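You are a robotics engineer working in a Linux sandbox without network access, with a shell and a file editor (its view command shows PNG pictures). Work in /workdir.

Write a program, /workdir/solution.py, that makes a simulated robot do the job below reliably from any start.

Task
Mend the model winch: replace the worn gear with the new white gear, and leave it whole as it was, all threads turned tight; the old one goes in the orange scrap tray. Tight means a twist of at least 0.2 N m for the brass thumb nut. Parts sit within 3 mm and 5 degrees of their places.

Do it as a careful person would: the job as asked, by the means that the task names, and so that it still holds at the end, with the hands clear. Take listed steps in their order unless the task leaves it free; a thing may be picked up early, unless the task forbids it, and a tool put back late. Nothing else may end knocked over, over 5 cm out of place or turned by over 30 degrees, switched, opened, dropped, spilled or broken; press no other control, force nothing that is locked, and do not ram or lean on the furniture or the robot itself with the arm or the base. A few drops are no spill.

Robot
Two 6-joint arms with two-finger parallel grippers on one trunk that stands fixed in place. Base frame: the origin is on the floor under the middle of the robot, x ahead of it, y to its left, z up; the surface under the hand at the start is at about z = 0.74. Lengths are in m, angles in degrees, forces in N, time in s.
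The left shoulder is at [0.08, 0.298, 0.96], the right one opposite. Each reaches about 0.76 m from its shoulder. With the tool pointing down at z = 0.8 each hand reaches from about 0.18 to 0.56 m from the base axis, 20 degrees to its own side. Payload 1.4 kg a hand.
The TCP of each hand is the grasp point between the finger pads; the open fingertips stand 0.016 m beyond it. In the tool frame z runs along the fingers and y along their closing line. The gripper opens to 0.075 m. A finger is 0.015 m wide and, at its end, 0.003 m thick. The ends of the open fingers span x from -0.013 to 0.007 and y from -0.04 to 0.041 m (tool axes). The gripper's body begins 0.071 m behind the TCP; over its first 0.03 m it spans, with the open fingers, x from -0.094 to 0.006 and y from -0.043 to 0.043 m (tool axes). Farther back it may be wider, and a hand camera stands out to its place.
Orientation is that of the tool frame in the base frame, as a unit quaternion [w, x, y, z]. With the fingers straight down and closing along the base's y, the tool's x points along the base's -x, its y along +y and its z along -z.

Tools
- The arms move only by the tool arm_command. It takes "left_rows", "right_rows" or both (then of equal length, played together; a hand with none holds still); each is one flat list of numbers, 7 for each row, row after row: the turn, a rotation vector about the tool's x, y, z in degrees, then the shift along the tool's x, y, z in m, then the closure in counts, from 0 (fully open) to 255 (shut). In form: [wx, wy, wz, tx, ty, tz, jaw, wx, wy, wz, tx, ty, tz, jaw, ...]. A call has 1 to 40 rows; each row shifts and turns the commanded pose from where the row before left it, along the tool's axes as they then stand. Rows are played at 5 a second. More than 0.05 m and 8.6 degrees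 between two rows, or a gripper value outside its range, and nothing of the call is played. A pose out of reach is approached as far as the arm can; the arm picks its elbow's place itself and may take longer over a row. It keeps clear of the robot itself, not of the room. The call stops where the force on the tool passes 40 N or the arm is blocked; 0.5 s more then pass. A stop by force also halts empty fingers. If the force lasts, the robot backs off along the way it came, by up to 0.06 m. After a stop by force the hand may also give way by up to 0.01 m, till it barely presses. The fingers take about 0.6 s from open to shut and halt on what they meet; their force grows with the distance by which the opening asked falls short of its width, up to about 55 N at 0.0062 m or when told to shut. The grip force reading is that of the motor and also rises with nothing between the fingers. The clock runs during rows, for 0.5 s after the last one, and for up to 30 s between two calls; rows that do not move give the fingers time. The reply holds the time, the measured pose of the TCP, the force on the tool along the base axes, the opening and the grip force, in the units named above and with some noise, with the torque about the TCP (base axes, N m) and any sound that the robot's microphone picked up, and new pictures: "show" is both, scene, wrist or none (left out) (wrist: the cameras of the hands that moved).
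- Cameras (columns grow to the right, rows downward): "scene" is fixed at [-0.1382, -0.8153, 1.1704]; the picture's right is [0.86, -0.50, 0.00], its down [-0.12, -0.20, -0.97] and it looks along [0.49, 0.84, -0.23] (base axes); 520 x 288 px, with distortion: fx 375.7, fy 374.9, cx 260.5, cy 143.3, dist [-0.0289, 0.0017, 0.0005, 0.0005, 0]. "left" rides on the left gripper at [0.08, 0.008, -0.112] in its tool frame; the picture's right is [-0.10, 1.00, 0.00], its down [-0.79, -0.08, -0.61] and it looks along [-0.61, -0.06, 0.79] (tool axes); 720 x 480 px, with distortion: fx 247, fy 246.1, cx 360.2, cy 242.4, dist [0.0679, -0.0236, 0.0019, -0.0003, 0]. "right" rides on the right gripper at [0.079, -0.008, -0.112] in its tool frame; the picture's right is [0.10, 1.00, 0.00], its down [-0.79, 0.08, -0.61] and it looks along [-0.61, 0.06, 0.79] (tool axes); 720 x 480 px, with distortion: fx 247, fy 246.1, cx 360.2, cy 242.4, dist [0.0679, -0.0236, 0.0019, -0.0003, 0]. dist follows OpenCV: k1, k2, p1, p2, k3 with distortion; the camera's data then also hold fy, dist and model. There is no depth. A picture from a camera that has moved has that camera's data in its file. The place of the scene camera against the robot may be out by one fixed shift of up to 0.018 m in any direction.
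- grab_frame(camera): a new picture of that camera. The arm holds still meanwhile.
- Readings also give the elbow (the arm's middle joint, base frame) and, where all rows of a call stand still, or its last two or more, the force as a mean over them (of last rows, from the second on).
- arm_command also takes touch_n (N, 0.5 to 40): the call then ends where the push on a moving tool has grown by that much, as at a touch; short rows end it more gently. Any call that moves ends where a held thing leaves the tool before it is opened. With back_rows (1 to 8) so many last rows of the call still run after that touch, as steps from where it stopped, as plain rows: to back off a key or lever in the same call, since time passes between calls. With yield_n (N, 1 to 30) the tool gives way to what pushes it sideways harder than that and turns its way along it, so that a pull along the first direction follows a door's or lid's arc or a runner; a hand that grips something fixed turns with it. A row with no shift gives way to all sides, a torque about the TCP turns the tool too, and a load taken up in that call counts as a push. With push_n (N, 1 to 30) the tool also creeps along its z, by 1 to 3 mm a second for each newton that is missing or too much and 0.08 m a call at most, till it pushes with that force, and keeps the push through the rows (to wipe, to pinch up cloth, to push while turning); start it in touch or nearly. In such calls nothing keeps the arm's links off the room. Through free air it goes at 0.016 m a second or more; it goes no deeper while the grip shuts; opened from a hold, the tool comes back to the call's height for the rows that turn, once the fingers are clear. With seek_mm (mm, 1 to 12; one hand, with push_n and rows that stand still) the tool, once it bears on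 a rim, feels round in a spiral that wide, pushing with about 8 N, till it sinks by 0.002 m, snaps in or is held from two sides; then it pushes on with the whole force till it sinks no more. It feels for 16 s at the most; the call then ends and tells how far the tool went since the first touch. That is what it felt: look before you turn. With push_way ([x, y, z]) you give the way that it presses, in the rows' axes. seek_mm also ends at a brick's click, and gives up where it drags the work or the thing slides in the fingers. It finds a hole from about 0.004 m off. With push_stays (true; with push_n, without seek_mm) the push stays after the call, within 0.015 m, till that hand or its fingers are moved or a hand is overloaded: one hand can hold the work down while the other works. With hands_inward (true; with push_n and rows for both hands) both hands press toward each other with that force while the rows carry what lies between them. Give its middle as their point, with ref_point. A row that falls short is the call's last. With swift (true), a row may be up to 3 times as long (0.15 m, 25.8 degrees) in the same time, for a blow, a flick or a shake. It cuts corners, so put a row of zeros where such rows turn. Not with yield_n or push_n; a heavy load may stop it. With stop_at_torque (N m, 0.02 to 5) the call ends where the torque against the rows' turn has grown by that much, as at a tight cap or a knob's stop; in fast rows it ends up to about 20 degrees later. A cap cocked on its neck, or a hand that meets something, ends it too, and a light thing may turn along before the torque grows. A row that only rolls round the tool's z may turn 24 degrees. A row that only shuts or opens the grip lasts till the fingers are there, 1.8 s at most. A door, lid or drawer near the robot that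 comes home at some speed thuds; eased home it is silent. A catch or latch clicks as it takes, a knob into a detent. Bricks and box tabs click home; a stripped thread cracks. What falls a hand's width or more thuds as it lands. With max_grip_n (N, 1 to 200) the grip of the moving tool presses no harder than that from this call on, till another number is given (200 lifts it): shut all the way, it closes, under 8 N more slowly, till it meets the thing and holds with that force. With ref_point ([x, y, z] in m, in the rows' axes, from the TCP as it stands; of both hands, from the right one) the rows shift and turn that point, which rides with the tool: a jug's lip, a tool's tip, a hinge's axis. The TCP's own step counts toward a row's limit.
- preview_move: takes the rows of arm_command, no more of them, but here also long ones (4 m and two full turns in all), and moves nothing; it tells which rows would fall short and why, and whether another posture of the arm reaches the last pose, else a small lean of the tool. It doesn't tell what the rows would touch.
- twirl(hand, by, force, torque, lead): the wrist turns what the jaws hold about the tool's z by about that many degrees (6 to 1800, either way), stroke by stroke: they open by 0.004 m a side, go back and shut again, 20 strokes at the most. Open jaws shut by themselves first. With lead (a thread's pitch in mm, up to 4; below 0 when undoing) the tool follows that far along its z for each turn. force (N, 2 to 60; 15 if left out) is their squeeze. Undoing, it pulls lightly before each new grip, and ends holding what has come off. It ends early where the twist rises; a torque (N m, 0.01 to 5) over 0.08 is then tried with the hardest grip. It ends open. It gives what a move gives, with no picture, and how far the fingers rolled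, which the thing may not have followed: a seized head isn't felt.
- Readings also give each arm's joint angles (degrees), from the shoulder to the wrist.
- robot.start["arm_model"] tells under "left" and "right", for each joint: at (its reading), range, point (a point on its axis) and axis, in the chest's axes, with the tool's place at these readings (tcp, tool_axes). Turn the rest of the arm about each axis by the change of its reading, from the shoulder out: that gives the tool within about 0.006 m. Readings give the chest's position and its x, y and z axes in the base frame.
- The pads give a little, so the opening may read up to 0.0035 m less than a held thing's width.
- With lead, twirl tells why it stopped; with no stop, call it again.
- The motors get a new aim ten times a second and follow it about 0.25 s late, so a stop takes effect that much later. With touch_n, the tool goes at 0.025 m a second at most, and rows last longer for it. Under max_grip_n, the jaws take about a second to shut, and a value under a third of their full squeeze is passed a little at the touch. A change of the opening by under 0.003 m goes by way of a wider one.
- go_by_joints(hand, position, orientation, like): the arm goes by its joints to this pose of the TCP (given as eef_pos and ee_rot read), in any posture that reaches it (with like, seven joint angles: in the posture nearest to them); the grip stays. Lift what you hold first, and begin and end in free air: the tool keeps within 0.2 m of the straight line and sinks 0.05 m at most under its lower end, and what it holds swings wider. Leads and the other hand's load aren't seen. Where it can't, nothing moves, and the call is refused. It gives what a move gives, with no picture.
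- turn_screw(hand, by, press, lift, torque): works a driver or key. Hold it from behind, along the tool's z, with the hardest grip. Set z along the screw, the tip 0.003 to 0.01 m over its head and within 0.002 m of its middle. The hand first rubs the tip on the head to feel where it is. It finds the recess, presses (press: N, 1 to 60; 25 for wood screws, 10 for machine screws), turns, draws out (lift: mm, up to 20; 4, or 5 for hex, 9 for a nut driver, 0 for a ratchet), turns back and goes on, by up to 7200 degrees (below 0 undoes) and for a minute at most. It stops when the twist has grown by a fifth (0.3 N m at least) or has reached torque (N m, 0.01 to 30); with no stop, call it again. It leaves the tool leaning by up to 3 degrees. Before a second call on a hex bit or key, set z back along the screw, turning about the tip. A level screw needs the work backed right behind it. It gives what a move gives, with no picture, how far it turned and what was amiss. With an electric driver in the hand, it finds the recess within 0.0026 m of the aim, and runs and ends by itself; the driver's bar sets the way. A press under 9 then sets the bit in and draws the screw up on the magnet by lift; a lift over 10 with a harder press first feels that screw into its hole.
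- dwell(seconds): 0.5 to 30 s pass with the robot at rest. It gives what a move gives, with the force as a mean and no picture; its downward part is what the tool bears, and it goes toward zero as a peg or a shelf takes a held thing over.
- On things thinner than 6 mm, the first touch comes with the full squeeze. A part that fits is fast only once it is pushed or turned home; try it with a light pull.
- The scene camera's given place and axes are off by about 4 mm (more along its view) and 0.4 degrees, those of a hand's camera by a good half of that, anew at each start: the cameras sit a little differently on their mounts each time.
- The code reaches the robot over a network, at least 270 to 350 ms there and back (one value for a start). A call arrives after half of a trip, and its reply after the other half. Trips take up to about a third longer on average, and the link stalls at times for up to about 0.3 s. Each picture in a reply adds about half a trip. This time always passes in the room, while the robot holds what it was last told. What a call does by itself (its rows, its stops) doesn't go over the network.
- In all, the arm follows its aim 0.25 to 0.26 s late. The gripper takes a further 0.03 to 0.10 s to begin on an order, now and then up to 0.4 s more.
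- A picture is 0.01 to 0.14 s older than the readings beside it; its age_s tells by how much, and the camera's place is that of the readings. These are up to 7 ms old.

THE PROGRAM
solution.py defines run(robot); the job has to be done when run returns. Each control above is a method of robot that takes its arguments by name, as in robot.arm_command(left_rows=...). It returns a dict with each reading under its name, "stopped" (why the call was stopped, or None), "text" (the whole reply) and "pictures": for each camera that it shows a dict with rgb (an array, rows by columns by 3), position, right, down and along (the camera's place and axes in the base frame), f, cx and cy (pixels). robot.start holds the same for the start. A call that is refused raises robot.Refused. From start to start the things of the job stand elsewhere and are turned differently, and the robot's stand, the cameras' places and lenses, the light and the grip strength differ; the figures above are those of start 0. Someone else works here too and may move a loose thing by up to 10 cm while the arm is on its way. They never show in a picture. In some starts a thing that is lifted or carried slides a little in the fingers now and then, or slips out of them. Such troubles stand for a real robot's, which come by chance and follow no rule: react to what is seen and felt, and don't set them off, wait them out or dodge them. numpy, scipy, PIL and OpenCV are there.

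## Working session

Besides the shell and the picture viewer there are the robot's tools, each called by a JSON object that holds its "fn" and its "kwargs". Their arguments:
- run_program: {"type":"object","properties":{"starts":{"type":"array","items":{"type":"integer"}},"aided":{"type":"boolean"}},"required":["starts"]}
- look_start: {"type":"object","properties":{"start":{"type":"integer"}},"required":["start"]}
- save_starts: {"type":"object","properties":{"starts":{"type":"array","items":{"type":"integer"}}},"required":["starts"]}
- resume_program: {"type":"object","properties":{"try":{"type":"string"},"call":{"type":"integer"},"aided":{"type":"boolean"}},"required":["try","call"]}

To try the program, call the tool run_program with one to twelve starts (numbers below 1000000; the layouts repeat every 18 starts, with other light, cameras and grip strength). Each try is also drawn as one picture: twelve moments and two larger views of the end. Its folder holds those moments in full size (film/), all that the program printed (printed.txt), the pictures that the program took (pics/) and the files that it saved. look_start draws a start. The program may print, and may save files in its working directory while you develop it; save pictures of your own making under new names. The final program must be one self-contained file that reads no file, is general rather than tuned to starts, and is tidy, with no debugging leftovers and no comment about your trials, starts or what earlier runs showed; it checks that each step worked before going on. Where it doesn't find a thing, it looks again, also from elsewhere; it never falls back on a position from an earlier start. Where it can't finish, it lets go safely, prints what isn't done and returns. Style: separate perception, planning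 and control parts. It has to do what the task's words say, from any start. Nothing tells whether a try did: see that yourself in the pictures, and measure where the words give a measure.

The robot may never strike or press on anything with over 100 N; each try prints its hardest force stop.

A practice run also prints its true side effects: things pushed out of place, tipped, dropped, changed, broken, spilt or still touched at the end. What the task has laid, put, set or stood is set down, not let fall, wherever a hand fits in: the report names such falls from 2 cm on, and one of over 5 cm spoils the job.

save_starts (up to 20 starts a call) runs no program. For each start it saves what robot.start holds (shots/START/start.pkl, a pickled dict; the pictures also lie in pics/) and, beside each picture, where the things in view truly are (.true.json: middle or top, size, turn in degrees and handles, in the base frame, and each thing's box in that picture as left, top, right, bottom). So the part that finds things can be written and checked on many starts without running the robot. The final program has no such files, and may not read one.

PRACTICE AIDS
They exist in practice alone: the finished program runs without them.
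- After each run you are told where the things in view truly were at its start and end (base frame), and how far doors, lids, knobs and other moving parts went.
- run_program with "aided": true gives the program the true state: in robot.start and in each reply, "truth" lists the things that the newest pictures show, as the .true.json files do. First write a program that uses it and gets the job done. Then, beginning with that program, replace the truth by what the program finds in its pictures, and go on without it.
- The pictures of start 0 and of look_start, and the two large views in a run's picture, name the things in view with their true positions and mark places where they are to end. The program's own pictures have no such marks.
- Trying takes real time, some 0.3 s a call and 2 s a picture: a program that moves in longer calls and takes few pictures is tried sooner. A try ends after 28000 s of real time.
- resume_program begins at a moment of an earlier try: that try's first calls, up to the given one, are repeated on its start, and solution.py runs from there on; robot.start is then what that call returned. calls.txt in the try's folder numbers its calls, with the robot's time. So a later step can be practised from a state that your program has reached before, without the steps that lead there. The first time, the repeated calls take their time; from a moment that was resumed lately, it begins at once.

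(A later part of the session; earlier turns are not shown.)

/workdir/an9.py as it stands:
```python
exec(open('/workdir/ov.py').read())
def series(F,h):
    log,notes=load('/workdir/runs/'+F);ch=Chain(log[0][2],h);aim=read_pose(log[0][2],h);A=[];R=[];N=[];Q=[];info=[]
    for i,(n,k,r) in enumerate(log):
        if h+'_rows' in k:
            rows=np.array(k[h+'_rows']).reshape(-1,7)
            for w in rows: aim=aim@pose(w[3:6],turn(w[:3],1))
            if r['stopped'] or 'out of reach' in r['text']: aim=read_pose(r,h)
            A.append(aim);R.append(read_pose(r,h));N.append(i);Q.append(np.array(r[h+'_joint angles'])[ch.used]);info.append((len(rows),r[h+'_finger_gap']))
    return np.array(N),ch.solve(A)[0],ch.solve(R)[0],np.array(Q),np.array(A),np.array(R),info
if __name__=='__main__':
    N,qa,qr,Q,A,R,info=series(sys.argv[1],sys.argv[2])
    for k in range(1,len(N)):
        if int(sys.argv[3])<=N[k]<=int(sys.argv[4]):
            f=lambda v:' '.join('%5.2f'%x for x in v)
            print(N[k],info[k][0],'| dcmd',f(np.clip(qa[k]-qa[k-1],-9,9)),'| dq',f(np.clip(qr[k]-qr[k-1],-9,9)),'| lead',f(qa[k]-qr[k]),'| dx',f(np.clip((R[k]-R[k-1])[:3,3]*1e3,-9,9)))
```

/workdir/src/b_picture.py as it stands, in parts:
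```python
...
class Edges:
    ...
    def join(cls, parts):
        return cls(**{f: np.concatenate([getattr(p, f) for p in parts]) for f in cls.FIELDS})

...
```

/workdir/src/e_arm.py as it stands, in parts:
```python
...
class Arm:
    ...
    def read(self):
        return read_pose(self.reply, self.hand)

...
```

```bash
cd /workdir && cat > t1.py <<'EOF'
exec(open('/workdir/an9.py').read().split("if __name__")[0])
N,qa,qr,Q,A,R,info=series('012_start1','left')
f=lambda v:' '.join('%5.2f'%x for x in v)
for k in range(1,len(N)):
    if 17<=N[k]<=62: print(N[k],info[k][0],'| dcmd',f((qa[k]-qa[k-1])[:5]),'| dQ',f((Q[k]-Q[k-1])[:5]),'| lead',f((qa[k]-Q[k])[:5]),'| dxcmd',f((A[k]-A[k-1])[:3,3]*1e3),'| dx',f((R[k]-R[k-1])[:3,3]*1e3))
EOF
python3 t1.py
```

```text
17 3 | dcmd  0.00  0.00  0.00  0.00  0.00 | dQ  0.00  0.00  0.00  0.00  0.00 | lead -0.01 -0.32  0.47 -0.36 -0.00 | dxcmd  0.00  0.00  0.00 | dx -0.10  0.10  0.00
18 1 | dcmd -0.00  0.13  4.31 -4.45 -0.00 | dQ  0.10  0.00  4.10 -4.50  0.00 | lead -0.11 -0.19  0.69 -0.30 -0.00 | dxcmd  0.00  0.00 -20.00 | dx  0.80 -1.10 -18.50
19 3 | dcmd  0.00 -0.13 -4.31  4.45  0.00 | dQ  0.10  0.10 -3.70  4.00  0.00 | lead -0.21 -0.42  0.07  0.14 -0.00 | dxcmd  0.00  0.00 20.00 | dx -0.70  0.10 16.40
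20 3 | dcmd  0.00  0.00  0.00  0.00  0.00 | dQ -0.10 -0.10 -0.20  0.00  0.00 | lead -0.11 -0.32  0.27  0.14 -0.00 | dxcmd  0.00  0.00  0.00 | dx  0.70  0.00  1.00
21 1 | dcmd -0.00 -0.01  0.35 -0.34 -0.00 | dQ  0.00  0.00  0.30 -0.10  0.00 | lead -0.11 -0.33  0.33 -0.10 -0.00 | dxcmd  0.00  0.00 -1.50 | dx -0.10  0.50 -1.00
22 1 | dcmd -0.00 -0.00  0.35 -0.34 -0.00 | dQ -0.10  0.00  0.60 -0.30  0.00 | lead -0.01 -0.33  0.07 -0.14 -0.00 | dxcmd  0.00  0.00 -1.50 | dx -1.20  0.70 -2.20
23 1 | dcmd -0.00 -0.00  0.34 -0.34 -0.00 | dQ  0.00  0.00  0.70 -0.50  0.00 | lead -0.01 -0.33 -0.29  0.01 -0.00 | dxcmd  0.00  0.00 -1.50 | dx -0.80  0.50 -3.30
24 1 | dcmd -0.00  0.00  0.34 -0.34 -0.00 | dQ  0.10  0.00  0.00 -0.20  0.00 | lead -0.11 -0.33  0.05 -0.12 -0.00 | dxcmd  0.00  0.00 -1.50 | dx  0.70 -0.40  0.10
25 1 | dcmd -0.00  0.00  0.33 -0.34 -0.00 | dQ -0.10  0.00  0.20 -0.30  0.00 | lead -0.01 -0.33  0.18 -0.16 -0.00 | dxcmd  0.00  0.00 -1.50 | dx  0.20  0.10 -0.90
26 1 | dcmd -0.00  0.01  0.33 -0.34 -0.00 | dQ  0.10  0.00  0.20 -0.20  0.00 | lead -0.11 -0.32  0.31 -0.30 -0.00 | dxcmd  0.00  0.00 -1.50 | dx -0.20 -0.70 -0.80
27 1 | dcmd -0.00  0.01  0.32 -0.33 -0.00 | dQ  0.00 -0.10  0.70 -0.60  0.00 | lead -0.11 -0.21 -0.07 -0.03 -0.00 | dxcmd  0.00  0.00 -1.50 | dx -0.40  0.60 -2.90
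28 1 | dcmd -0.00  0.01  0.32 -0.33 -0.00 | dQ  0.00  0.10  0.00 -0.10  0.00 | lead -0.11 -0.30  0.25 -0.26 -0.00 | dxcmd  0.00  0.00 -1.50 | dx  0.60 -0.40 -0.20
29 1 | dcmd  0.00 -0.01 -0.32  0.33  0.00 | dQ -0.10  0.00  0.00  0.10  0.00 | lead -0.01 -0.31 -0.07 -0.03 -0.00 | dxcmd  0.00  0.00  1.50 | dx -0.10  0.70  0.20
30 1 | dcmd  0.00 -0.01 -0.32  0.33  0.00 | dQ  0.00  0.00 -0.50  0.20  0.00 | lead -0.01 -0.32  0.11  0.10 -0.00 | dxcmd  0.00  0.00  1.50 | dx  0.70 -0.70  1.70
31 1 | dcmd  0.00 -0.01 -0.33  0.34  0.00 | dQ  0.10  0.00 -0.30  0.40  0.00 | lead -0.11 -0.33  0.08  0.04 -0.00 | dxcmd  0.00  0.00  1.50 | dx  0.10  0.10  1.60
32 1 | dcmd  0.00 -0.00 -0.33  0.34  0.00 | dQ -0.10 -0.10  0.00  0.10  0.00 | lead -0.01 -0.23 -0.25  0.28 -0.00 | dxcmd  0.00  0.00  1.50 | dx -0.30  0.40  0.20
33 1 | dcmd  0.00 -0.00 -0.34  0.34  0.00 | dQ  0.00  0.00  0.00  0.20  0.00 | lead -0.01 -0.23 -0.59  0.41 -0.00 | dxcmd  0.00  0.00  1.50 | dx -1.00  0.40  0.70
34 1 | dcmd  0.00  0.00 -0.34  0.34  0.00 | dQ  0.10  0.00 -0.30  0.30  0.00 | lead -0.11 -0.23 -0.63  0.46 -0.00 | dxcmd  0.00  0.00  1.50 | dx  0.30 -0.40  1.00
35 1 | dcmd  0.00  0.00 -0.35  0.34  0.00 | dQ -0.10  0.00 -0.50  0.50  0.00 | lead -0.01 -0.23 -0.47  0.30 -0.00 | dxcmd  0.00  0.00  1.50 | dx -0.20  0.80  1.80
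36 1 | dcmd  0.00  0.01 -0.35  0.34  0.00 | dQ  0.20  0.00 -0.10  0.20  0.00 | lead -0.21 -0.22 -0.73  0.44 -0.00 | dxcmd  0.00  0.00  1.50 | dx -0.90 -1.70  0.70
37 1 | dcmd  0.00  0.01 -0.36  0.35  0.00 | dQ -0.20  0.00 -0.30  0.40  0.00 | lead -0.01 -0.21 -0.78  0.39 -0.00 | dxcmd  0.00  0.00  1.50 | dx  0.30  1.70  1.70
38 1 | dcmd  0.00  0.01 -0.36  0.35  0.00 | dQ  0.10  0.00 -0.50  0.20  0.00 | lead -0.11 -0.20 -0.64  0.54 -0.00 | dxcmd  0.00  0.00  1.50 | dx  0.60 -1.10  2.00
39 1 | dcmd  0.00  0.01 -0.37  0.35  0.00 | dQ  0.00  0.00 -0.80  0.60  0.00 | lead -0.11 -0.19 -0.21  0.29 -0.00 | dxcmd  0.00  0.00  1.50 | dx  0.60 -0.60  3.20
40 1 | dcmd  0.00  0.02 -0.37  0.35  0.00 | dQ -0.10  0.00 -0.60  0.60  0.00 | lead -0.01 -0.17  0.02  0.04 -0.00 | dxcmd  0.00  0.00  1.50 | dx  0.30  0.50  2.30
41 1 | dcmd  0.00  0.02 -0.38  0.36  0.00 | dQ  0.10  0.00 -0.40  0.30  0.00 | lead -0.11 -0.15  0.05  0.10 -0.00 | dxcmd  0.00  0.00  1.50 | dx  0.20 -0.40  1.80
42 1 | dcmd  0.00  0.02 -0.38  0.36  0.00 | dQ -0.10 -0.10 -0.30  0.30  0.00 | lead -0.01 -0.03 -0.04  0.16 -0.00 | dxcmd  0.00  0.00  1.50 | dx  0.30  1.10  2.10
43 1 | dcmd  0.00  0.03 -0.39  0.36  0.00 | dQ  0.10  0.10 -0.40  0.50  0.00 | lead -0.11 -0.10 -0.02  0.02 -0.00 | dxcmd  0.00  0.00  1.50 | dx -0.60 -1.00  1.30
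44 1 | dcmd  0.00  0.03 -0.39  0.36  0.00 | dQ -0.10  0.00 -0.70  0.40  0.00 | lead -0.01 -0.07  0.28 -0.02 -0.00 | dxcmd  0.00  0.00  1.50 | dx  1.10  0.10  2.70
45 1 | dcmd -0.00 -0.03  0.39 -0.36 -0.00 | dQ  0.00  0.00  0.00 -0.10  0.00 | lead -0.01 -0.10  0.68 -0.28 -0.00 | dxcmd  0.00  0.00 -1.50 | dx  0.40  0.30  0.00
46 1 | dcmd -0.00 -0.03  0.39 -0.36 -0.00 | dQ  0.00  0.00  0.20  0.00  0.00 | lead -0.01 -0.13  0.86 -0.64 -0.00 | dxcmd  0.00  0.00 -1.50 | dx -0.50 -0.20 -0.60
47 1 | dcmd -0.00 -0.02  0.38 -0.36 -0.00 | dQ -0.10  0.00  0.30 -0.40  0.00 | lead  0.09 -0.15  0.95 -0.60 -0.00 | dxcmd  0.00  0.00 -1.50 | dx  0.20  0.30 -1.60
48 1 | dcmd -0.00 -0.02  0.38 -0.36 -0.00 | dQ  0.10  0.00  0.20 -0.10  0.00 | lead -0.01 -0.17  1.12 -0.86 -0.00 | dxcmd  0.00  0.00 -1.50 | dx -0.20 -0.50 -0.50
49 1 | dcmd -0.00 -0.02  0.37 -0.35 -0.00 | dQ  0.00  0.00  0.90 -0.60  0.00 | lead -0.01 -0.19  0.59 -0.61 -0.00 | dxcmd  0.00  0.00 -1.50 | dx -0.90  1.00 -3.80
50 1 | dcmd -0.00 -0.01  0.37 -0.35 -0.00 | dQ  0.00  0.00  0.60 -0.50  0.00 | lead -0.01 -0.20  0.36 -0.46 -0.00 | dxcmd  0.00  0.00 -1.50 | dx -0.50 -0.20 -2.30
51 1 | dcmd -0.00 -0.01  0.36 -0.35 -0.00 | dQ  0.00  0.00  0.00 -0.10  0.00 | lead -0.01 -0.21  0.72 -0.71 -0.00 | dxcmd  0.00  0.00 -1.50 | dx  0.60 -0.10 -0.30
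52 1 | dcmd -0.00 -0.01  0.36 -0.35 -0.00 | dQ  0.20 -0.10  0.50 -0.60  0.00 | lead -0.21 -0.12  0.57 -0.46 -0.00 | dxcmd  0.00  0.00 -1.50 | dx -0.30 -1.10 -2.00
53 1 | dcmd  0.09 -0.40  0.69 -0.29  0.00 | dQ -0.10  0.00  0.80 -0.30  0.00 | lead -0.03 -0.53  0.47 -0.45 -0.00 | dxcmd -1.50  0.00  0.00 | dx -1.60  1.60 -2.60
54 1 | dcmd  0.09 -0.40  0.68 -0.28  0.00 | dQ -0.10 -0.40  0.70 -0.30  0.00 | lead  0.16 -0.52  0.45 -0.43 -0.00 | dxcmd -1.50  0.00  0.00 | dx -1.00  0.50 -0.20
55 1 | dcmd  0.09 -0.39  0.67 -0.28  0.00 | dQ  0.20 -0.10  0.40 -0.20  0.00 | lead  0.05 -0.82  0.72 -0.51 -0.00 | dxcmd -1.50  0.00  0.00 | dx -0.90 -0.40 -1.00
56 1 | dcmd  0.09 -0.39  0.66 -0.27  0.00 | dQ  0.10 -0.60  1.10 -0.40  0.00 | lead  0.04 -0.61  0.28 -0.38 -0.00 | dxcmd -1.50  0.00  0.00 | dx -2.60  0.60 -0.30
57 1 | dcmd  0.09 -0.38  0.65 -0.27  0.00 | dQ  0.00 -0.40  0.60 -0.30  0.00 | lead  0.13 -0.59  0.34 -0.35 -0.00 | dxcmd -1.50  0.00  0.00 | dx -1.20 -0.20  0.50
58 1 | dcmd -0.09  0.38 -0.65  0.27 -0.00 | dQ  0.00  0.00 -0.20  0.10  0.00 | lead  0.04 -0.21 -0.12 -0.18 -0.00 | dxcmd  1.50  0.00  0.00 | dx  0.60 -0.30  0.40
59 1 | dcmd -0.09  0.39 -0.66  0.27 -0.00 | dQ -0.10  0.10 -0.50  0.00  0.00 | lead  0.05  0.08 -0.28  0.09 -0.00 | dxcmd  1.50  0.00  0.00 | dx  2.20 -0.30  1.70
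60 1 | dcmd -0.09  0.39 -0.67  0.28 -0.00 | dQ  0.00  0.30 -1.10  0.30  0.00 | lead -0.04  0.18  0.15  0.07 -0.00 | dxcmd  1.50  0.00  0.00 | dx  2.50 -0.90  1.70
61 1 | dcmd -0.09  0.40 -0.68  0.28 -0.00 | dQ -0.10  0.50 -0.50  0.10  0.00 | lead -0.03  0.07 -0.03  0.25 -0.00 | dxcmd  1.50 -0.00  0.00 | dx  1.20 -0.20 -1.00
62 1 | dcmd -0.09  0.40 -0.69  0.29 -0.00 | dQ  0.00  0.50 -1.00  0.60  0.00 | lead -0.11 -0.02  0.27 -0.06 -0.00 | dxcmd  1.50  0.00  0.00 | dx  1.40 -0.70  0.40
```

```bash
cd /workdir; ls; wc -l src/*.py; cat mk.sh; ls runs | tail -30
```

```text
an1.py
an2.py
an3.py
an4.py
an5.py
an6.py
an7.py
an8.py
an9.py
ba0.py
ba1.py
crop.py
fing.py
g0.pkl
g1.pkl
init.pkl
lib0.py
mk.sh
mont.py
o1.txt
o2.txt
old
ov.py
pics
pics.py
plot.py
poses002.pkl
poses004_start11.pkl
poses004_start8.pkl
runs
shots
solution.py
src
start0
t1.py
t_col.py
t_init.py
t_parts.py
t_plan.py
tr1.py
v
vis0.py
vis1.py
  111 src/a_head.py
  320 src/b_picture.py
  105 src/c_winch.py
  267 src/c_xparts.py
  252 src/d_plan.py
   45 src/dev_log.py
   74 src/dev_trace.py
  195 src/e_arm.py
  275 src/f_skills.py
   84 src/g_job.py
 1728 total
#!/bin/bash
cd /workdir/src; cat [a-g]_*.py ${1:+dev_log.py $@} > ../solution.py
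002_start0
003_start0
004_start11
004_start8
005_start8
008_start8
009_start8
010_start8
011_start8
012_start1
012_start10
012_start12
012_start3
012_start5
013_start8
014_start0
014_start13
014_start4
015_start0
015_start13
015_start17
015_start3
015_start4
```

```bash
cd /workdir; cat src/a_head.py src/b_picture.py
```

```text
"""Replace the worn gear of the model winch with the new white gear.

All places are given in the board frame: its origin lies on the repair board in the
middle of the winch's cradle, y runs along the bearing bar toward the motor, z is up.
Every hand picture is matched to a model of the winch and its board, which tells
where the fingers truly are; the motor readings only bridge the way between pictures.
"""
import cv2
import numpy as np
from scipy.spatial.transform import Rotation

MM = 0.001
HANDS = ("left", "right")

# ======================================================================================
# Poses
# ======================================================================================

X, Y, Z = np.eye(3)
POINTING_DOWN = np.diag([-1.0, 1.0, -1.0])


def unit(v):
    return v / (np.linalg.norm(v, axis=-1, keepdims=True) + 1e-12)


def turn(axis, degrees):
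    return Rotation.from_rotvec(np.radians(degrees) * np.asarray(axis, float)).as_matrix()


def turn_of(matrix):
    """The rotation vector of a rotation matrix, in degrees."""
    return np.degrees(Rotation.from_matrix(matrix).as_rotvec())


def pose(position=(0, 0, 0), rotation=None):
    result = np.eye(4)
    result[:3, 3] = position
    if rotation is not None:
        result[:3, :3] = rotation
    return result


def inverse(p):
    return pose(-p[:3, :3].T @ p[:3, 3], p[:3, :3].T)


def apply(p, points):
    return np.asarray(points, float) @ p[:3, :3].T + p[:3, 3]


def shifted(p, shift):
    return pose(p[:3, 3] + shift, p[:3, :3])


def raised(p, height):
    return shifted(p, height * Z)


def upright(p):
    return pose(p[:3, 3], turn(Z, yaw_of(p)))


def turned_about(p, point, axis, degrees):
    rotation = turn(axis, degrees)
    return pose(point + rotation @ (p[:3, 3] - point), rotation @ p[:3, :3])


def yaw_of(p):
    return np.degrees(np.arctan2(p[1, 0] - p[0, 1], p[0, 0] + p[1, 1]))


def tilt_of(p):
    return np.degrees(np.arccos(np.clip(p[2, 2], -1, 1)))


def wrapped(degrees, period=360):
    return (degrees + period / 2) % period - period / 2


def read_pose(reply, hand):
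    w, x, y, z = reply[hand + "_ee_rot"]
    return pose(reply[hand + "_eef_pos"], Rotation.from_quat([x, y, z, w]).as_matrix())


def offset_between(a, b):
    """Turn (degrees) and shift that take pose a to pose b."""
    return np.r_[turn_of(b[:3, :3] @ a[:3, :3].T), b[:3, 3] - a[:3, 3]]


def offset_by(p, offset):
    return pose(p[:3, 3] + offset[3:], turn(offset[:3], 1) @ p[:3, :3])


def pose_distance(a, b):
    """Distance between poses (or stacks of them), where a degree counts as a millimetre."""
    cosine = ((a[..., :3, :3] * b[..., :3, :3]).sum((-1, -2)) - 1) / 2
    return np.linalg.norm(a[..., :3, 3] - b[..., :3, 3], axis=-1) + np.degrees(np.arccos(np.clip(cosine, -1, 1))) * MM


def steps_between(a, b, step, swing):
    """Poses on the straight way from a to b, without a, no more than step and swing apart."""
    offset = offset_between(a, b)
    count = int(max(1, np.ceil(np.linalg.norm(offset[3:]) / step), np.ceil(np.linalg.norm(offset[:3]) / swing)))
    return [offset_by(a, offset * k / count) for k in range(1, count + 1)]


def grid(*spans):
    return np.stack(np.meshgrid(*spans, indexing="ij"), -1).reshape(-1, len(spans))


# ======================================================================================
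# Perception: pictures and edge fitting
# ======================================================================================

# Contrasts: weights on log(r, g, b) whose sum is higher on the inner side of an edge,
# and the range of that sum that counts.
GREEN, NOT_GREEN = (-1, 1, 0, -0.2, 0.45), (1, -1, 0, -0.6, 0.1)
WOOD, PAPER = (1, 0, -1, -0.12, 0.42), (-1, 0, 1, -0.5, 0.1)
BLUE, BROWN, STEEL = (0, -1, 1, -0.4, 0.8), (0.2, -1, 0.2, -9, 9), (0, -1, 1, -0.4, 0.1)
DARK, BRIGHT = (-1 / 3, -1 / 3, -1 / 3, -9, 9), (1 / 3, 1 / 3, 1 / 3, -9, 9)
WHITE, NOT_WHITE = (0, 0, 1, -9, 9), (0, 0, -1, -9, 9)
RED, NOT_RED, LIT_RED = (1, -1, 0, 0.1, 0.9), (-1, 1, 0, -0.9, -0.1), (1, -0.6, 0, -9, 9)
BRASS, ORANGE = (0.3, 0.7, -1, 0.25, 0.9), (1, 0, -1, 0.4, 1.2)

# Hues as log(r / g) and log(g / b).
HUES = {"wood": (0.13, 0.28), "pale": (-0.03, -0.02), "green": (-0.46, 0.33), "blue": (-0.34, -0.74),
        "orange": (0.59, 0.66), "brass": (0.21, 0.8), "red": (0.85, 0.12)}


class Picture:
    """A picture of a hand camera, with its lens and the readings that came with it."""

    def __init__(self, reply, hand):
        shot = reply["pictures"][hand]
        self.rgb = np.asarray(shot["rgb"], np.float32)
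        gripper_grey = np.median(self.rgb[-100:-10, 300:420].reshape(-1, 3), 0) + 1
        self.rgb = self.rgb * (gripper_grey.mean() / gripper_grey)
        self.logs = np.log(self.rgb + 12)
        self.size = np.array(self.rgb.shape[1::-1])
        self.focal = np.array([shot["f"], shot.get("fy", shot["f"])], float)
        self.centre = np.array([shot["cx"], shot["cy"]], float)
        self.dist = np.array(shot.get("dist", np.zeros(5)), float)
        axes = Rotation.from_matrix(np.array([shot["right"], shot["down"], shot["along"]]).T)
        self.read_camera = pose(shot["position"], axes.as_matrix())
        self.read_tool = read_pose(reply, hand)
        self.gap = reply[hand + "_finger_gap"]
        self.covered = np.zeros(self.rgb.shape[:2], bool)
        self.camera = None

    def project(self, points):
        """Pixels of points that are given in the camera's frame."""
        depth = np.maximum(points[..., 2], 1e-3)
        x, y = points[..., 0] / depth, points[..., 1] / depth
        r2 = np.minimum(x * x + y * y, 3.2)
        k1, k2, p1, p2, k3 = self.dist
        gain = 1 + r2 * (k1 + r2 * (k2 + r2 * k3))
        bent = np.stack([x * gain + 2 * p1 * x * y + p2 * (r2 + 2 * x * x),
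                         y * gain + p1 * (r2 + 2 * y * y) + 2 * p2 * x * y], -1)
        return np.clip(bent * self.focal + self.centre, -5000, 5000)

    def pixels(self, points):
        """Pixels of points that are given in the board frame."""
        return self.project(apply(inverse(self.camera), points))

    def shows(self, pixels, border=4):
        """Which pixels lie in the picture and clear of the gripper."""
        inside = np.all((pixels >= border) & (pixels < self.size - border), -1)
        at = np.clip(np.round(pixels).astype(int), 0, self.size - 1)
        return inside & ~self.covered[at[..., 1], at[..., 0]]

    def colours(self, pixels):
        at = np.clip(pixels, 0, self.size - 1.001)
        low = at.astype(int)
        u, v = low[..., 0], low[..., 1]
        a, b = (at - low)[..., :1], (at - low)[..., 1:]
        return ((1 - b) * ((1 - a) * self.rgb[v, u] + a * self.rgb[v, u + 1])
                + b * ((1 - a) * self.rgb[v + 1, u] + a * self.rgb[v + 1, u + 1]))

    def rise(self, pixels, normals, contrast):
        """How much each contrast is higher just inside these pixels than just outside."""
        levels = []
        for side in (-1.2, 1.2):
            at = np.clip(np.round(pixels + side * normals).astype(int), 0, self.size - 1)
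            level = (self.logs[at[..., 1], at[..., 0]] * contrast[:, :3]).sum(-1)
            levels.append(np.clip(level, contrast[:, 3], contrast[:, 4]))
        return levels[0] - levels[1]

    def find_edges(self, pixels, normals, contrast, reach):
        """Offset along each normal, and strength, of the best edge within reach pixels."""
        half = 4
        steps = np.arange(-reach - 3, reach + 3.01, 0.5)
        colours = self.colours(pixels[:, None] + steps[:, None] * normals[:, None])
        profile = np.clip((np.log(colours + 12) * contrast[:, None, :3]).sum(-1), contrast[:, 3:4], contrast[:, 4:])
        middle = np.arange(half + 2, len(steps) - half - 2)
        response = sum(profile[:, middle - k] - profile[:, middle + k] for k in range(1, half + 1))
        best = np.argmax(response * (1 - 0.3 * (steps[middle] / reach) ** 2), 1)
        row, at = np.arange(len(pixels)), middle[best]
        inner = (colours[row, at - half] + colours[row, at - half - 1]) / 2
        outer = (colours[row, at + half] + colours[row, at + half + 1]) / 2
        window = colours[row[:, None], at[:, None] + np.arange(-half, half + 1)] - outer[:, None]
        span = inner - outer
        share = np.clip((window * span[:, None]).sum(-1) / ((span ** 2).sum(-1)[:, None] + 1e-6), 0, 1)
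        offset = steps[at - half] + 0.5 * (share.sum(1) - (share[:, 0] + share[:, -1]) / 2)
        return offset, response[row, best] / half


class Edges:
    """Sample points on the outlines of a model, each with its direction and contrast."""

    FIELDS = ("point", "along", "outward", "contrast", "least", "rounding", "weight", "fine")

    def __init__(self, **fields):
        self.__dict__.update(fields)

    @classmethod
    def make(cls, point, along, outward, contrast, least, rounding=0.0, weight=1.0, fine=False):
        n = len(point)
        return cls(point=point, along=np.broadcast_to(along, (n, 3)),
                   outward=np.broadcast_to(outward, (n, 3)), contrast=np.broadcast_to(contrast, (n, 5)),
                   least=np.full(n, least), rounding=np.full(n, rounding),
                   weight=np.full(n, weight), fine=np.full(n, fine))

    @classmethod
    def line(cls, start, end, outward, contrast, least, step, **more):
        start, end = np.asarray(start, float), np.asarray(end, float)
        count = max(2, int(np.linalg.norm(end - start) / step) + 1)
        return cls.make(np.linspace(start, end, count), unit(end - start), outward, contrast, least, **more)

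    @classmethod
    def ring(cls, centre, radius, contrast, least, count, **more):
        angle = np.linspace(0, 2 * np.pi, count, endpoint=False)
        outward = np.stack([np.cos(angle), np.sin(angle), 0 * angle], 1)
        return cls.make(centre + radius * outward, np.cross(Z, outward), outward, contrast, least, **more)

    @classmethod
    def teeth(cls, height, root, tip, count, contrast, least):
        """The outline of a toothed wheel's upper face: roots, flanks and tips."""
        parts = []
        for phase, radius, slant in ((-0.24, (root + tip) / 2, -73), (0, tip, 0), (0.24, (root + tip) / 2, 73), (0.5, root, 0)):
            angle = (np.arange(count) + phase) * 2 * np.pi / count
            radial = np.stack([np.cos(angle), np.sin(angle), 0 * angle], 1)
            outward = radial @ turn(Z, slant).T
            parts.append(cls.make(radius * radial + height * Z, np.cross(Z, outward), outward, contrast, least))
        return cls.join(parts)

    @classmethod
    def join(cls, parts):
        return cls(**{f: np.concatenate([getattr(p, f) for p in parts]) for f in cls.FIELDS})

    def only(self, chosen):
        return Edges(**{f: getattr(self, f)[chosen] for f in self.FIELDS})

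    def moved(self, by):
        moved = self.only(slice(None))
        moved.point = apply(by, self.point)
        moved.along, moved.outward = self.along @ by[:3, :3].T, self.outward @ by[:3, :3].T
        return moved

    def seen(self, picture, in_camera):
        """Outline points in the model, their pixels, and outward normals in the picture."""
        side = unit(np.cross(self.along, self.point - inverse(in_camera)[:3, 3]))
        side *= np.sign((side * self.outward).sum(1))[:, None]
        points = self.point + self.rounding[:, None] * side
        pixels = picture.project(apply(in_camera, points))
        tangent = unit(picture.project(apply(in_camera, points + 1e-4 * self.along)) - pixels)
        normals = np.stack([-tangent[:, 1], tangent[:, 0]], 1)
        beside = picture.project(apply(in_camera, points + 1e-4 * side)) - pixels
        return points, pixels, normals * np.sign((normals * beside).sum(1))[:, None]


class Solid:
    """An upright prism with rounded corners that hides what lies behind it."""

    def __init__(self, centre, half, radius, bottom, top, frame=None):
        self.half, self.radius = np.broadcast_to(half, 2), radius
        self.bottom, self.top = bottom, top
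        self.frame = (np.eye(4) if frame is None else frame) @ pose((*centre, 0))

    def moved(self, by):
        return Solid((0, 0), self.half, self.radius, self.bottom, self.top, by @ self.frame)

    def corners(self, margin=0.0):
        angle = np.arange(0.5, 12) * np.pi / 6
        ways = np.stack([np.cos(angle), np.sin(angle)], 1)
        rim = np.sign(ways) * self.half + ways * (self.radius + margin)
        return apply(self.frame, [(*xy, z) for xy in rim for z in (self.bottom, self.top)])

    def distance(self, points):
        points = apply(inverse(self.frame), points)
        aside = np.linalg.norm(np.maximum(np.abs(points[:, :2]) - self.half, 0), axis=1) - self.radius
        return np.maximum(aside, np.maximum(points[:, 2] - self.top, self.bottom - points[:, 2]))

    def hides(self, points, eye, margin=1.2 * MM):
        into = inverse(self.frame)
        points = apply(into, points)
        ray = apply(into, eye) - points
        rise = np.maximum(ray[:, 2], 1e-6)
        enter = np.clip((self.bottom - margin - points[:, 2]) / rise, 0, 1)
        leave = np.clip((self.top + margin - points[:, 2]) / rise, 0, 1)
        shares = enter[:, None] + (leave - enter)[:, None] * np.linspace(0, 1, 11)
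        beyond = np.abs(points[:, None, :2] + shares[..., None] * ray[:, None, :2]) - self.half
        crossed = (np.linalg.norm(np.maximum(beyond, 0), axis=-1) < self.radius + margin).any(1)
        return crossed & (leave > enter) & (points[:, 2] < self.top - 0.2 * MM)


def in_sight(points, eye, solids):
    clear = np.ones(len(points), bool)
    for solid in solids:
        clear &= ~solid.hides(points, eye)
    return clear


def upright_outline(eye, centre, half, bottom, top, contrast, least, step, inset, rounding=0.0, **more):
    """The four sides (+x, -x, +y, -y) of a box's silhouette as seen from the eye."""
    sides = []
    for outward, along, depth, length in ((X, Y, *half), (-X, Y, *half), (Y, X, *half[::-1]), (-Y, X, *half[::-1])):
        middle = np.array([*centre, 0.0])
        facing = (eye - middle) @ outward > depth
        middle += outward * (depth - rounding) + Z * (bottom + rounding if facing else top - rounding)
        sides.append(Edges.line(middle - along * (length - inset), middle + along * (length - inset),
                                outward + Z * (-0.5 if facing else 0.5), contrast, least, step,
                                rounding=rounding, **more))
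    return sides


class Fit:
    """A model's pose in the camera's frame, and how well the picture bears it out."""

    def __init__(self, in_camera, expected, matched, spread):
        self.in_camera, self.expected, self.matched, self.spread = in_camera, expected, matched, spread
        self.share = matched / max(expected, 1)


def nudged(p, step):
    return p @ pose(step[3:], Rotation.from_rotvec(step[:3]).as_matrix())


def search_edges(picture, model, guesses, shifts):
    """Of all guesses (poses in the camera's frame) with all shifts, the one that suits the picture best."""
    best, best_score = guesses[0], -np.inf
    for guess in guesses:
        edges = model(inverse(guess)[:3, 3])
        points, _, normals = edges.seen(picture, guess)
        pixels = picture.project(apply(guess, points + shifts[:, None]))
        rise = np.clip(picture.rise(pixels, normals, edges.contrast) / edges.least, -1, 2.5)
        scores = (rise * edges.weight * picture.shows(pixels)).sum(1)
        if scores.max() > best_score:
            best, best_score = guess @ pose(shifts[scores.argmax()]), scores.max()
    return best


def fit_edges(picture, model, guess, doubt, reaches):
    """Move a model from the guess until its edges lie on those of the picture.

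    model(eye) gives the edges that can be seen from a place in the model's frame;
    doubt is how far the guess may be out: three turns in degrees, three shifts in m.
    """
    doubt = np.r_[np.radians(doubt[:3]), doubt[3:]]
    step, fit = np.zeros(6), Fit(guess, 0, 0, doubt)
    for reach in reaches:
        current = nudged(guess, step)
        edges = model(inverse(current)[:3, 3])
        edges = edges.only(~edges.fine | (reach <= 3))
        points, pixels, normals = edges.seen(picture, current)
        shown = picture.shows(pixels)
        edges, points, pixels, normals = edges.only(shown), points[shown], pixels[shown], normals[shown]
        if len(points) < 6:
            return Fit(current, 0, 0, doubt)
        offset, strength = picture.find_edges(pixels, normals, edges.contrast, reach)
        found = pixels + offset[:, None] * normals
        weight = edges.weight * (strength > edges.least) * picture.shows(found)

        def misses(at):
            return ((picture.project(apply(nudged(guess, at), points)) - found) * normals).sum(1)

        slopes = np.stack([misses(step + 1e-6 * e) - misses(step) for e in np.eye(6)], 1) / 1e-6
        base, start = misses(step), step
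        for scale in np.geomspace(reach / 2, max(0.4, reach / 6), 5):
            miss = base + slopes @ (step - start)
            trust = weight / (1 + (miss / scale) ** 2) / max(0.7, reach / 4) ** 2
            normal = slopes.T @ (slopes * trust[:, None]) + np.diag(1 / doubt ** 2)
            step = step - np.linalg.solve(normal, slopes.T @ (trust * miss) + step / doubt ** 2)
        matched = int(((np.abs(misses(step)) < 0.9) & (weight > 0)).sum())
        fit = Fit(nudged(guess, step), len(points), matched, np.sqrt(np.diag(np.linalg.inv(normal))))
    return fit


# ======================================================================================
# Perception: the gripper in its own picture
# ======================================================================================

TIP = 16 * MM
FINGER_LINES = (((7, 2.55, 13), (7, 6.28, -8), (0, 1, 0), 2.3),
                ((7, 8.64, -16), (7, 20.78, -45), (0, 1, 0), 3.4),
                ((-10.42, 0, 10), (-25.9, 0, -12), (-1, -0.3, 0.5), 3.7),
                ((2, 0.06, 16), (-4, 0.06, 16), (0, -1, 0.5), 1.9),
                ((5.94, 0.6, 16), (5.94, 1.6, 16), (0.5, 0, 1), 0.3))
FINGER_HULL = np.array([(7, 0, 16), (7, 3, 16), (-7, 0, 16), (7, 8, -12), (7, 25, -50),
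                        (7, 25, -65), (-45, 0, -40)]) * MM


def finger_edges(gap):
    return Edges.join([Edges.line((np.array(a) * MM + Y * gap / 2) * (1, side, 1),
                                  (np.array(b) * MM + Y * gap / 2) * (1, side, 1),
                                  np.array(outward, float) * (1, side, 1), DARK, 0.3, step * MM)
                       for a, b, outward, step in FINGER_LINES for side in (-1, 1)])


def find_mount(picture):
    """The camera's true pose on the tool, from the outline of the open fingers."""
    tool_in_camera = inverse(picture.read_camera) @ picture.read_tool
    edges = finger_edges(picture.gap)
    span = np.arange(-9, 9.1) * MM
    guess = search_edges(picture, lambda eye: edges, [tool_in_camera], grid(span, span, span))
    fit = fit_edges(picture, lambda eye: edges, guess, [0.01] * 3 + [3 * MM] * 3, (3, 2, 2))
    return inverse(fit.in_camera), fit.share


def cover_gripper(picture, mount):
    """Mark the pixels that show the gripper itself."""
    mask = np.zeros(picture.covered.shape, np.uint8)
    into = inverse(mount)
    for side in (-1, 1):
        corners = picture.project(apply(into, (FINGER_HULL + Y * picture.gap / 2) * (1, side, 1)))
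        cv2.fillConvexPoly(mask, cv2.convexHull(np.round(corners).astype(np.int32)), 1)
    rack = picture.project(apply(into, np.array([(7, -45, -60), (7, 45, -60)]) * MM))
    mask[int(rack[:, 1].min()):] = 1
    picture.covered = cv2.dilate(mask, np.ones((7, 7), np.uint8)) > 0
```

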